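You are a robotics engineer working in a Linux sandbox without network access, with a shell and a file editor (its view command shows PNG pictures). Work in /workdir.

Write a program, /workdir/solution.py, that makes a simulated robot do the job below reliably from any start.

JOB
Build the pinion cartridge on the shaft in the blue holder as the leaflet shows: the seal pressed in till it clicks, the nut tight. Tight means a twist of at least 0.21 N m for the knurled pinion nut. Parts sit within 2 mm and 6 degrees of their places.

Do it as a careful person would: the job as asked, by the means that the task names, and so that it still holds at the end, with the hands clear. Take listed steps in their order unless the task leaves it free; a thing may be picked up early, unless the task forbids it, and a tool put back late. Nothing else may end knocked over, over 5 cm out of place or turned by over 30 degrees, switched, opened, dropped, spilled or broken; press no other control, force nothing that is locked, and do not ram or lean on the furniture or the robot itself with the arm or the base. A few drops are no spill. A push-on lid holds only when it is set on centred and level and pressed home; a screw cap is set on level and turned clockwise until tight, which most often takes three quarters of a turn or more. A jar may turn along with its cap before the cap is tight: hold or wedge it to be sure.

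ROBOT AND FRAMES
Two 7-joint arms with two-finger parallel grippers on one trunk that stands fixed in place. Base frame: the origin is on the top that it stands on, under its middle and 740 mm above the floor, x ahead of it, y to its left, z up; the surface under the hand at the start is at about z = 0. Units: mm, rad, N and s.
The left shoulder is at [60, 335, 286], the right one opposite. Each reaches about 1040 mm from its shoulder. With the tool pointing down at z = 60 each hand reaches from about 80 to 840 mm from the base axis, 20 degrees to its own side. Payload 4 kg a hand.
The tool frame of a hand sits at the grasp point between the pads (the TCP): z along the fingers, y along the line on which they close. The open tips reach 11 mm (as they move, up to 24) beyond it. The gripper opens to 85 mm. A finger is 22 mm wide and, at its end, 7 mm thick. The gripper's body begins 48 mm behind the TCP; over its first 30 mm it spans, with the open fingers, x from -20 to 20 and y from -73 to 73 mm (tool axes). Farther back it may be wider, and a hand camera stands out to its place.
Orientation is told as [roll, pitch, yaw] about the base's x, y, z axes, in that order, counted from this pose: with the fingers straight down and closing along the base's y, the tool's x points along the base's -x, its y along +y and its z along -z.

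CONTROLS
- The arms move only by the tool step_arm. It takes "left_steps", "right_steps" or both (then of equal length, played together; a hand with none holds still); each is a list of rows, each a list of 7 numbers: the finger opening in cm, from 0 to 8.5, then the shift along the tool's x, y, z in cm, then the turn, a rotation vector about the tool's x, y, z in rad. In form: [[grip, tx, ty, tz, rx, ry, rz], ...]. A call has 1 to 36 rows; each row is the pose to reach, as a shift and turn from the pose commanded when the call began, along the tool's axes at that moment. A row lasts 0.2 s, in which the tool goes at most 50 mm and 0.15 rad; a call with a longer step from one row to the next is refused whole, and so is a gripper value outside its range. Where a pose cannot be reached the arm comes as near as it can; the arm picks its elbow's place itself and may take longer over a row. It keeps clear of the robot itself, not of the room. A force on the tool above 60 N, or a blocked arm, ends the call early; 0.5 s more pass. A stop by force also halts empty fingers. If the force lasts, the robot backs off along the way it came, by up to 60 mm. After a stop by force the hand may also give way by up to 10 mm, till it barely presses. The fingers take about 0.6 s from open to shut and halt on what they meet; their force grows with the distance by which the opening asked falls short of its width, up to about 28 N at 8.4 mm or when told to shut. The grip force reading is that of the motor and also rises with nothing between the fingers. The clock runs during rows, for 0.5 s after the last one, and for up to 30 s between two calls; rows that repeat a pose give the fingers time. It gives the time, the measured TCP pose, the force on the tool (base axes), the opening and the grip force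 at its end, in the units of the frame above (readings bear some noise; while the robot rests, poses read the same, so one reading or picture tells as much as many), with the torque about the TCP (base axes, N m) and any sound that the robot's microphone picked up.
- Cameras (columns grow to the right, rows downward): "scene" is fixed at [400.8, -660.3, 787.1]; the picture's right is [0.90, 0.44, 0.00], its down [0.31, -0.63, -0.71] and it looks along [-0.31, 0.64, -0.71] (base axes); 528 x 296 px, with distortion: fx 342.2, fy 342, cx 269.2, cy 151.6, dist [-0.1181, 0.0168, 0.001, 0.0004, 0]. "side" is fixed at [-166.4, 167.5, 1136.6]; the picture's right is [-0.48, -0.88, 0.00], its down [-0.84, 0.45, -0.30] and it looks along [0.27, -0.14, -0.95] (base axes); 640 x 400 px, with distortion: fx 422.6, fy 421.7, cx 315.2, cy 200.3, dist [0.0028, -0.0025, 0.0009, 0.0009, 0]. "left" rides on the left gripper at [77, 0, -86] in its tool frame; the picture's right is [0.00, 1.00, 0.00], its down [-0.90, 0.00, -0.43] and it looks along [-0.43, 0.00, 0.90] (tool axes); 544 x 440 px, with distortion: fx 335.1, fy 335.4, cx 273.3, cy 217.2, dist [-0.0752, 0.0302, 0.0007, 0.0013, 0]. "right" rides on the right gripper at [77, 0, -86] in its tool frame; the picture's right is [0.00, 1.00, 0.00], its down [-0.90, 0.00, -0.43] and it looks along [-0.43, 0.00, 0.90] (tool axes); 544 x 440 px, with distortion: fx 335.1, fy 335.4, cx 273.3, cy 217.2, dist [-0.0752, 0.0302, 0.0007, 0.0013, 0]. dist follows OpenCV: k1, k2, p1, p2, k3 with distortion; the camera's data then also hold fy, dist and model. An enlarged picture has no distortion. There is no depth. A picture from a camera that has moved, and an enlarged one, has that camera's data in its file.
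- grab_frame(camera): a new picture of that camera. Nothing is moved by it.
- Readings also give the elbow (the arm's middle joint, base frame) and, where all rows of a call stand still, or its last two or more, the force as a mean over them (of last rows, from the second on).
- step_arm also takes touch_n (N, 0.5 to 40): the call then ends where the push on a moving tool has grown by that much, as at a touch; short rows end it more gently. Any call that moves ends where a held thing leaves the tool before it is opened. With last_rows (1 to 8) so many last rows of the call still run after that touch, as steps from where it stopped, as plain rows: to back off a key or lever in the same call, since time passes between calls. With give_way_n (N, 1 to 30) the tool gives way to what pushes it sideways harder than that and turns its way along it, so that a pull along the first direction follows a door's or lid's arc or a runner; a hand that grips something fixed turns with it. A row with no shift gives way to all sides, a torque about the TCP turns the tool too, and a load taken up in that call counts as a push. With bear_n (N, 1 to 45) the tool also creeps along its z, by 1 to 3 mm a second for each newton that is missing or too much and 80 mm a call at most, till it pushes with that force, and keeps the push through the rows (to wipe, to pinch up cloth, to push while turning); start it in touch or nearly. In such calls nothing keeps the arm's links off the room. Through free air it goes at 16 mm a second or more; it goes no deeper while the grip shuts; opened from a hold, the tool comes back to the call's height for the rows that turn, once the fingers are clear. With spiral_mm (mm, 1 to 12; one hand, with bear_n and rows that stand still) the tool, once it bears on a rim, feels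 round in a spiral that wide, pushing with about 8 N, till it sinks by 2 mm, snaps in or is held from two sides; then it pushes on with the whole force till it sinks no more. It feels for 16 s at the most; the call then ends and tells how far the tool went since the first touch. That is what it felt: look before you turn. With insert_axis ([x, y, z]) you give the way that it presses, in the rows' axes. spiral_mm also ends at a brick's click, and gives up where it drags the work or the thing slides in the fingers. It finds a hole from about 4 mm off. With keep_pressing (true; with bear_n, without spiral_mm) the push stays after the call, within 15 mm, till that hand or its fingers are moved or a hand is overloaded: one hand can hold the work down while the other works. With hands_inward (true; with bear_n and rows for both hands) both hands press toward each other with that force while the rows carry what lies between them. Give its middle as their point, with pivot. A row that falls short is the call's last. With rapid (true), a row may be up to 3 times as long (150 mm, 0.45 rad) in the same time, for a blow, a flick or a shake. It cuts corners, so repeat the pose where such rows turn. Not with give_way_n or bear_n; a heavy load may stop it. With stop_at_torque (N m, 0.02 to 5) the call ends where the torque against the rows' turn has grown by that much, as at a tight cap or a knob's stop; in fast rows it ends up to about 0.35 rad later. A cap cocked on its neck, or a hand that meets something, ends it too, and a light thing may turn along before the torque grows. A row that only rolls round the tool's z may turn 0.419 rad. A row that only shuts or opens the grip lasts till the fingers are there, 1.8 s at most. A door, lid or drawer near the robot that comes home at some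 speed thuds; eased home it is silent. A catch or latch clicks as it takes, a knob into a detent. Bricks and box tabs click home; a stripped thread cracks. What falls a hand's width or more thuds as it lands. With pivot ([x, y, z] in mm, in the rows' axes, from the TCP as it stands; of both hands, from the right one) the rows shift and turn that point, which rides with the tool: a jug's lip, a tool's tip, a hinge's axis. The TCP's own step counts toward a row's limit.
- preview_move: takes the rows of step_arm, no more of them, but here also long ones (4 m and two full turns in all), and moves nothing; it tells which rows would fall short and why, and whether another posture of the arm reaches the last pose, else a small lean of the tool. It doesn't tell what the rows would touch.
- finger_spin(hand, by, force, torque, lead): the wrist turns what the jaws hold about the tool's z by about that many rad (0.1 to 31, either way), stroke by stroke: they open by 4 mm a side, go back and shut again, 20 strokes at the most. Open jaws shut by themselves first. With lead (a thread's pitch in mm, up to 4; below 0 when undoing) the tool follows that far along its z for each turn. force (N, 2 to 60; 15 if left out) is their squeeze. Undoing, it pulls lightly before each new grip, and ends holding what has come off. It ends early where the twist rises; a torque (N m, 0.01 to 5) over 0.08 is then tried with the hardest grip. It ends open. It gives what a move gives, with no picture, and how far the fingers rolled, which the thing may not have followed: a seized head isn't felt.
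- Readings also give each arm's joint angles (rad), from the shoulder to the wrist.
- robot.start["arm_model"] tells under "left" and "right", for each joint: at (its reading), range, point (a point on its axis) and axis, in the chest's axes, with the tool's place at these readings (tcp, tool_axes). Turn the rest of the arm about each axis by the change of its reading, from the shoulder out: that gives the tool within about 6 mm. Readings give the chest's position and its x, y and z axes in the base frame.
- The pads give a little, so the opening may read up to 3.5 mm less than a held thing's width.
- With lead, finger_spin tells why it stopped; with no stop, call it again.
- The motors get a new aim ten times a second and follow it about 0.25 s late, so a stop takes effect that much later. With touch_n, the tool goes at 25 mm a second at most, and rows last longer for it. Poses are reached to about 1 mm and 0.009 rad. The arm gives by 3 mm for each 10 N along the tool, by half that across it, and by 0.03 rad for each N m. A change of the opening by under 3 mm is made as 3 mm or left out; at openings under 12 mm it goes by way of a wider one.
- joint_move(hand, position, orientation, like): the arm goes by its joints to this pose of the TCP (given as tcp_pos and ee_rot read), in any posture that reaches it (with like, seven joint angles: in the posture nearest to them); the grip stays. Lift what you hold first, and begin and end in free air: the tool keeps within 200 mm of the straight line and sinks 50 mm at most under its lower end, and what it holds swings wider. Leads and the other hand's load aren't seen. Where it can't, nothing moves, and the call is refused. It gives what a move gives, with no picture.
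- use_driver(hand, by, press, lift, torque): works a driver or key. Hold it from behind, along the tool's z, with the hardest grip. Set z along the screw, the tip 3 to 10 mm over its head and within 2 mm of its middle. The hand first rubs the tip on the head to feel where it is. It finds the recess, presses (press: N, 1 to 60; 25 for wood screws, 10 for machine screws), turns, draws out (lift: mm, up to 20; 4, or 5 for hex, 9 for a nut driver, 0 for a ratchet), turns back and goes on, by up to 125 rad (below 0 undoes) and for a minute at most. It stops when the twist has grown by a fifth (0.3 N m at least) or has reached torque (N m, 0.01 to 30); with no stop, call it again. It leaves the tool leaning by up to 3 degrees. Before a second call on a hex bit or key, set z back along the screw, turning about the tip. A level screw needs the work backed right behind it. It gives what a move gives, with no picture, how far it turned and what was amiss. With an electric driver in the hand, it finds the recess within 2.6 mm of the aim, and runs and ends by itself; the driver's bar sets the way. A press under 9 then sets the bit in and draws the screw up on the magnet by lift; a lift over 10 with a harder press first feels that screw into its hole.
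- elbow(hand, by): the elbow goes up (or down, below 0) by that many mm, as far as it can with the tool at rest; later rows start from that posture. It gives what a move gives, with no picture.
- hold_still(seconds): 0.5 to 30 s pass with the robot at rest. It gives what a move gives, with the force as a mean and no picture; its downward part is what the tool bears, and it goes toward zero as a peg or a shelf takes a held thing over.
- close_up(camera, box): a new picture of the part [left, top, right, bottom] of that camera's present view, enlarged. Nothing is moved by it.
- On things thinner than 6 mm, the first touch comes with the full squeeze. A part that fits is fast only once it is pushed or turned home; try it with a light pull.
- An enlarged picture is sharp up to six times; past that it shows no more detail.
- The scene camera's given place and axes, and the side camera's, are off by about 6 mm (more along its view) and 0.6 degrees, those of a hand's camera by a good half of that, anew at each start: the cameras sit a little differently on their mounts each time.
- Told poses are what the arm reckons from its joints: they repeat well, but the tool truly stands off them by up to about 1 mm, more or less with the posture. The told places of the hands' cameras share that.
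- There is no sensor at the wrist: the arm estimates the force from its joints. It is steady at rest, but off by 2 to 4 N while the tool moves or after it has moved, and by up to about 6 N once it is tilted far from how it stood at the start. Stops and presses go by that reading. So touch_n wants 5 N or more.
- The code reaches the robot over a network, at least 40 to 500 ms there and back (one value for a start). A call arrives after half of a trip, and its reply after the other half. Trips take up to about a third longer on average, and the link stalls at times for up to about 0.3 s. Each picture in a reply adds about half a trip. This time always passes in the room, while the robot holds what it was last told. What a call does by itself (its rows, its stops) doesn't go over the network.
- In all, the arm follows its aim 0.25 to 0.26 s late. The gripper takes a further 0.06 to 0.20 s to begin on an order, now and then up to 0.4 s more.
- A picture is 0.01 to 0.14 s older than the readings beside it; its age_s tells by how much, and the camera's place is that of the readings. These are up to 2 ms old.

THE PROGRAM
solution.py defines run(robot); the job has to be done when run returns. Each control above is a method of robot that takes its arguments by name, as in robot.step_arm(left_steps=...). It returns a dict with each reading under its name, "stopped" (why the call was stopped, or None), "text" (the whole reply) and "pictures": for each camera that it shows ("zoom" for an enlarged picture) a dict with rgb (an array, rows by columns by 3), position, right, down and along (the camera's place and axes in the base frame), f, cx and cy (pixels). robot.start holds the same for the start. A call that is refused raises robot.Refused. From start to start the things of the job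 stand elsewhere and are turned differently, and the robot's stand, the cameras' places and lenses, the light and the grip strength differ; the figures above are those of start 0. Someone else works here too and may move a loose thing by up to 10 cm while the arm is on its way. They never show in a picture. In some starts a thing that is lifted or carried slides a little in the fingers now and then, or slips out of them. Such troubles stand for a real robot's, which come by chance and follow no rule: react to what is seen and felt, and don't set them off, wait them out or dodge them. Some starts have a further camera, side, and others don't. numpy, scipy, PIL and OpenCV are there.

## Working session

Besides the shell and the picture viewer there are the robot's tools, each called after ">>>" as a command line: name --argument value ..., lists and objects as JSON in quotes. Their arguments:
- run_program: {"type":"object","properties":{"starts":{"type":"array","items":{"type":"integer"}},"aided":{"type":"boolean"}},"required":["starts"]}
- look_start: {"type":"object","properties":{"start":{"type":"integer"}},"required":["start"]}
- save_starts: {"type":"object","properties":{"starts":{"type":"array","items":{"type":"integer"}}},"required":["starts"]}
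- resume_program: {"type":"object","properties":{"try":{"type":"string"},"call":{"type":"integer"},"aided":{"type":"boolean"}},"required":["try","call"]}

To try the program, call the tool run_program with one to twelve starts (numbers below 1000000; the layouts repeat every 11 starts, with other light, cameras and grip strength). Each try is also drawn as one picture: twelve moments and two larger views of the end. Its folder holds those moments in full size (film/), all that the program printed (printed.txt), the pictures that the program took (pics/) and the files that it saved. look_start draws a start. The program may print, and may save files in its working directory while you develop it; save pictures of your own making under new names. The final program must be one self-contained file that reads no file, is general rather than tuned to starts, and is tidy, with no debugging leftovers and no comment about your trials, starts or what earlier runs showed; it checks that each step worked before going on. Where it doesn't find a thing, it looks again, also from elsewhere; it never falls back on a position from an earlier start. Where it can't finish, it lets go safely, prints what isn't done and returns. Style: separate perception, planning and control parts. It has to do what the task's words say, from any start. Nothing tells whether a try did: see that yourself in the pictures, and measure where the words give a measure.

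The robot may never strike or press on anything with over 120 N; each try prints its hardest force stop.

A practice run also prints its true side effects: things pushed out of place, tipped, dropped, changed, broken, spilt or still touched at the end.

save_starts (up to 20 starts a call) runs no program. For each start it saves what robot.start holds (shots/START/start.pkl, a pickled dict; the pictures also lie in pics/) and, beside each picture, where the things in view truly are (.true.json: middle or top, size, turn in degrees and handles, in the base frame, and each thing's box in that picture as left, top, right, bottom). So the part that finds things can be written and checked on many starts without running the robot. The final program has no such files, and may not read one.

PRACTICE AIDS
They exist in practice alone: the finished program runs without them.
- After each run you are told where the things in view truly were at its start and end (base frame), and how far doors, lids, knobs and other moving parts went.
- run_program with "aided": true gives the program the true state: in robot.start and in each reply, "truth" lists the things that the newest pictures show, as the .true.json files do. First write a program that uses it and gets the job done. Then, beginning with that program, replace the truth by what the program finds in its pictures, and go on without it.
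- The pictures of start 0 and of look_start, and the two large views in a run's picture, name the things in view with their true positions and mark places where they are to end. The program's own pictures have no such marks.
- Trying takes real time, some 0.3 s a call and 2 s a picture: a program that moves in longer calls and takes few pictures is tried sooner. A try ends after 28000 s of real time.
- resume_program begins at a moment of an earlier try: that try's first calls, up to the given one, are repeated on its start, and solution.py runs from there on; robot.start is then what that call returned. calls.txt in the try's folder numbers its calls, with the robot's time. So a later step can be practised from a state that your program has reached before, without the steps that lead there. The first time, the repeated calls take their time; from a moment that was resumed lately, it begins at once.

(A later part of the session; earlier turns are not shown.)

View /workdir/m.png

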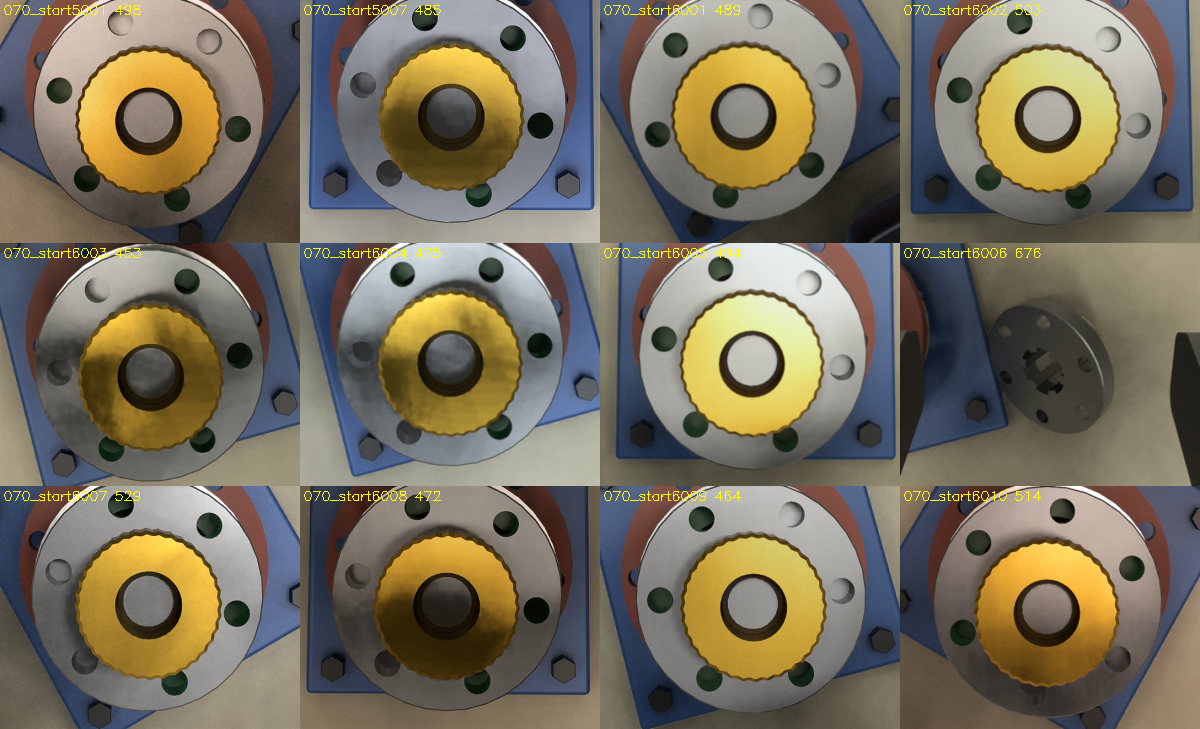

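View /workdir/runs/070_start6010/film.png

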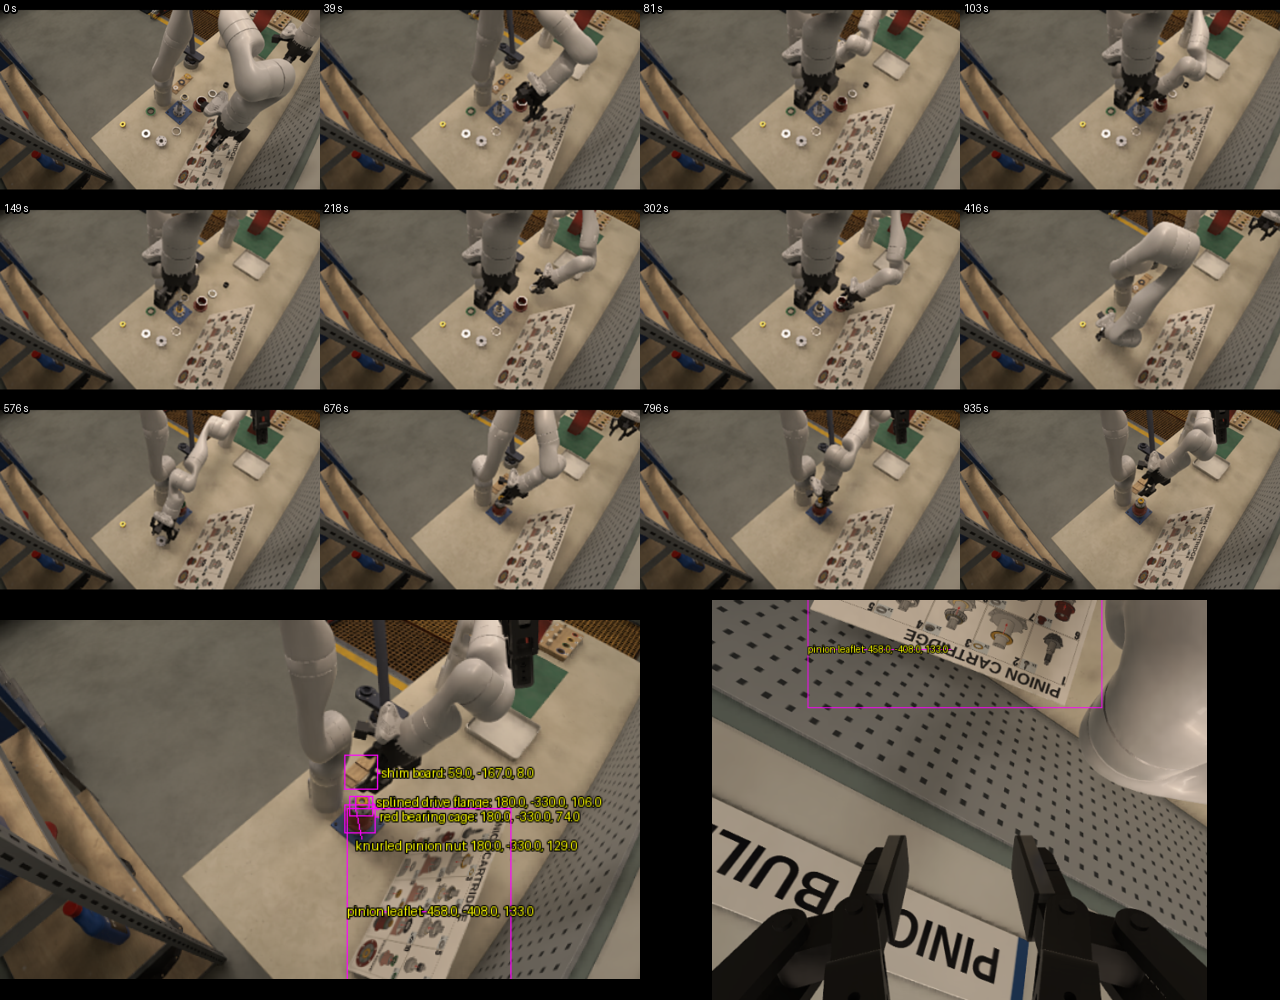

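```bash
cd /workdir && md5sum solution.py old/solution_070.py && python3 -c "import ast;ast.parse(open('solution.py').read());print('parses')"
```

```text
cf23a4dd6c9cb44bafc6ffe272223b5b  solution.py
cf23a4dd6c9cb44bafc6ffe272223b5b  old/solution_070.py
parses
```

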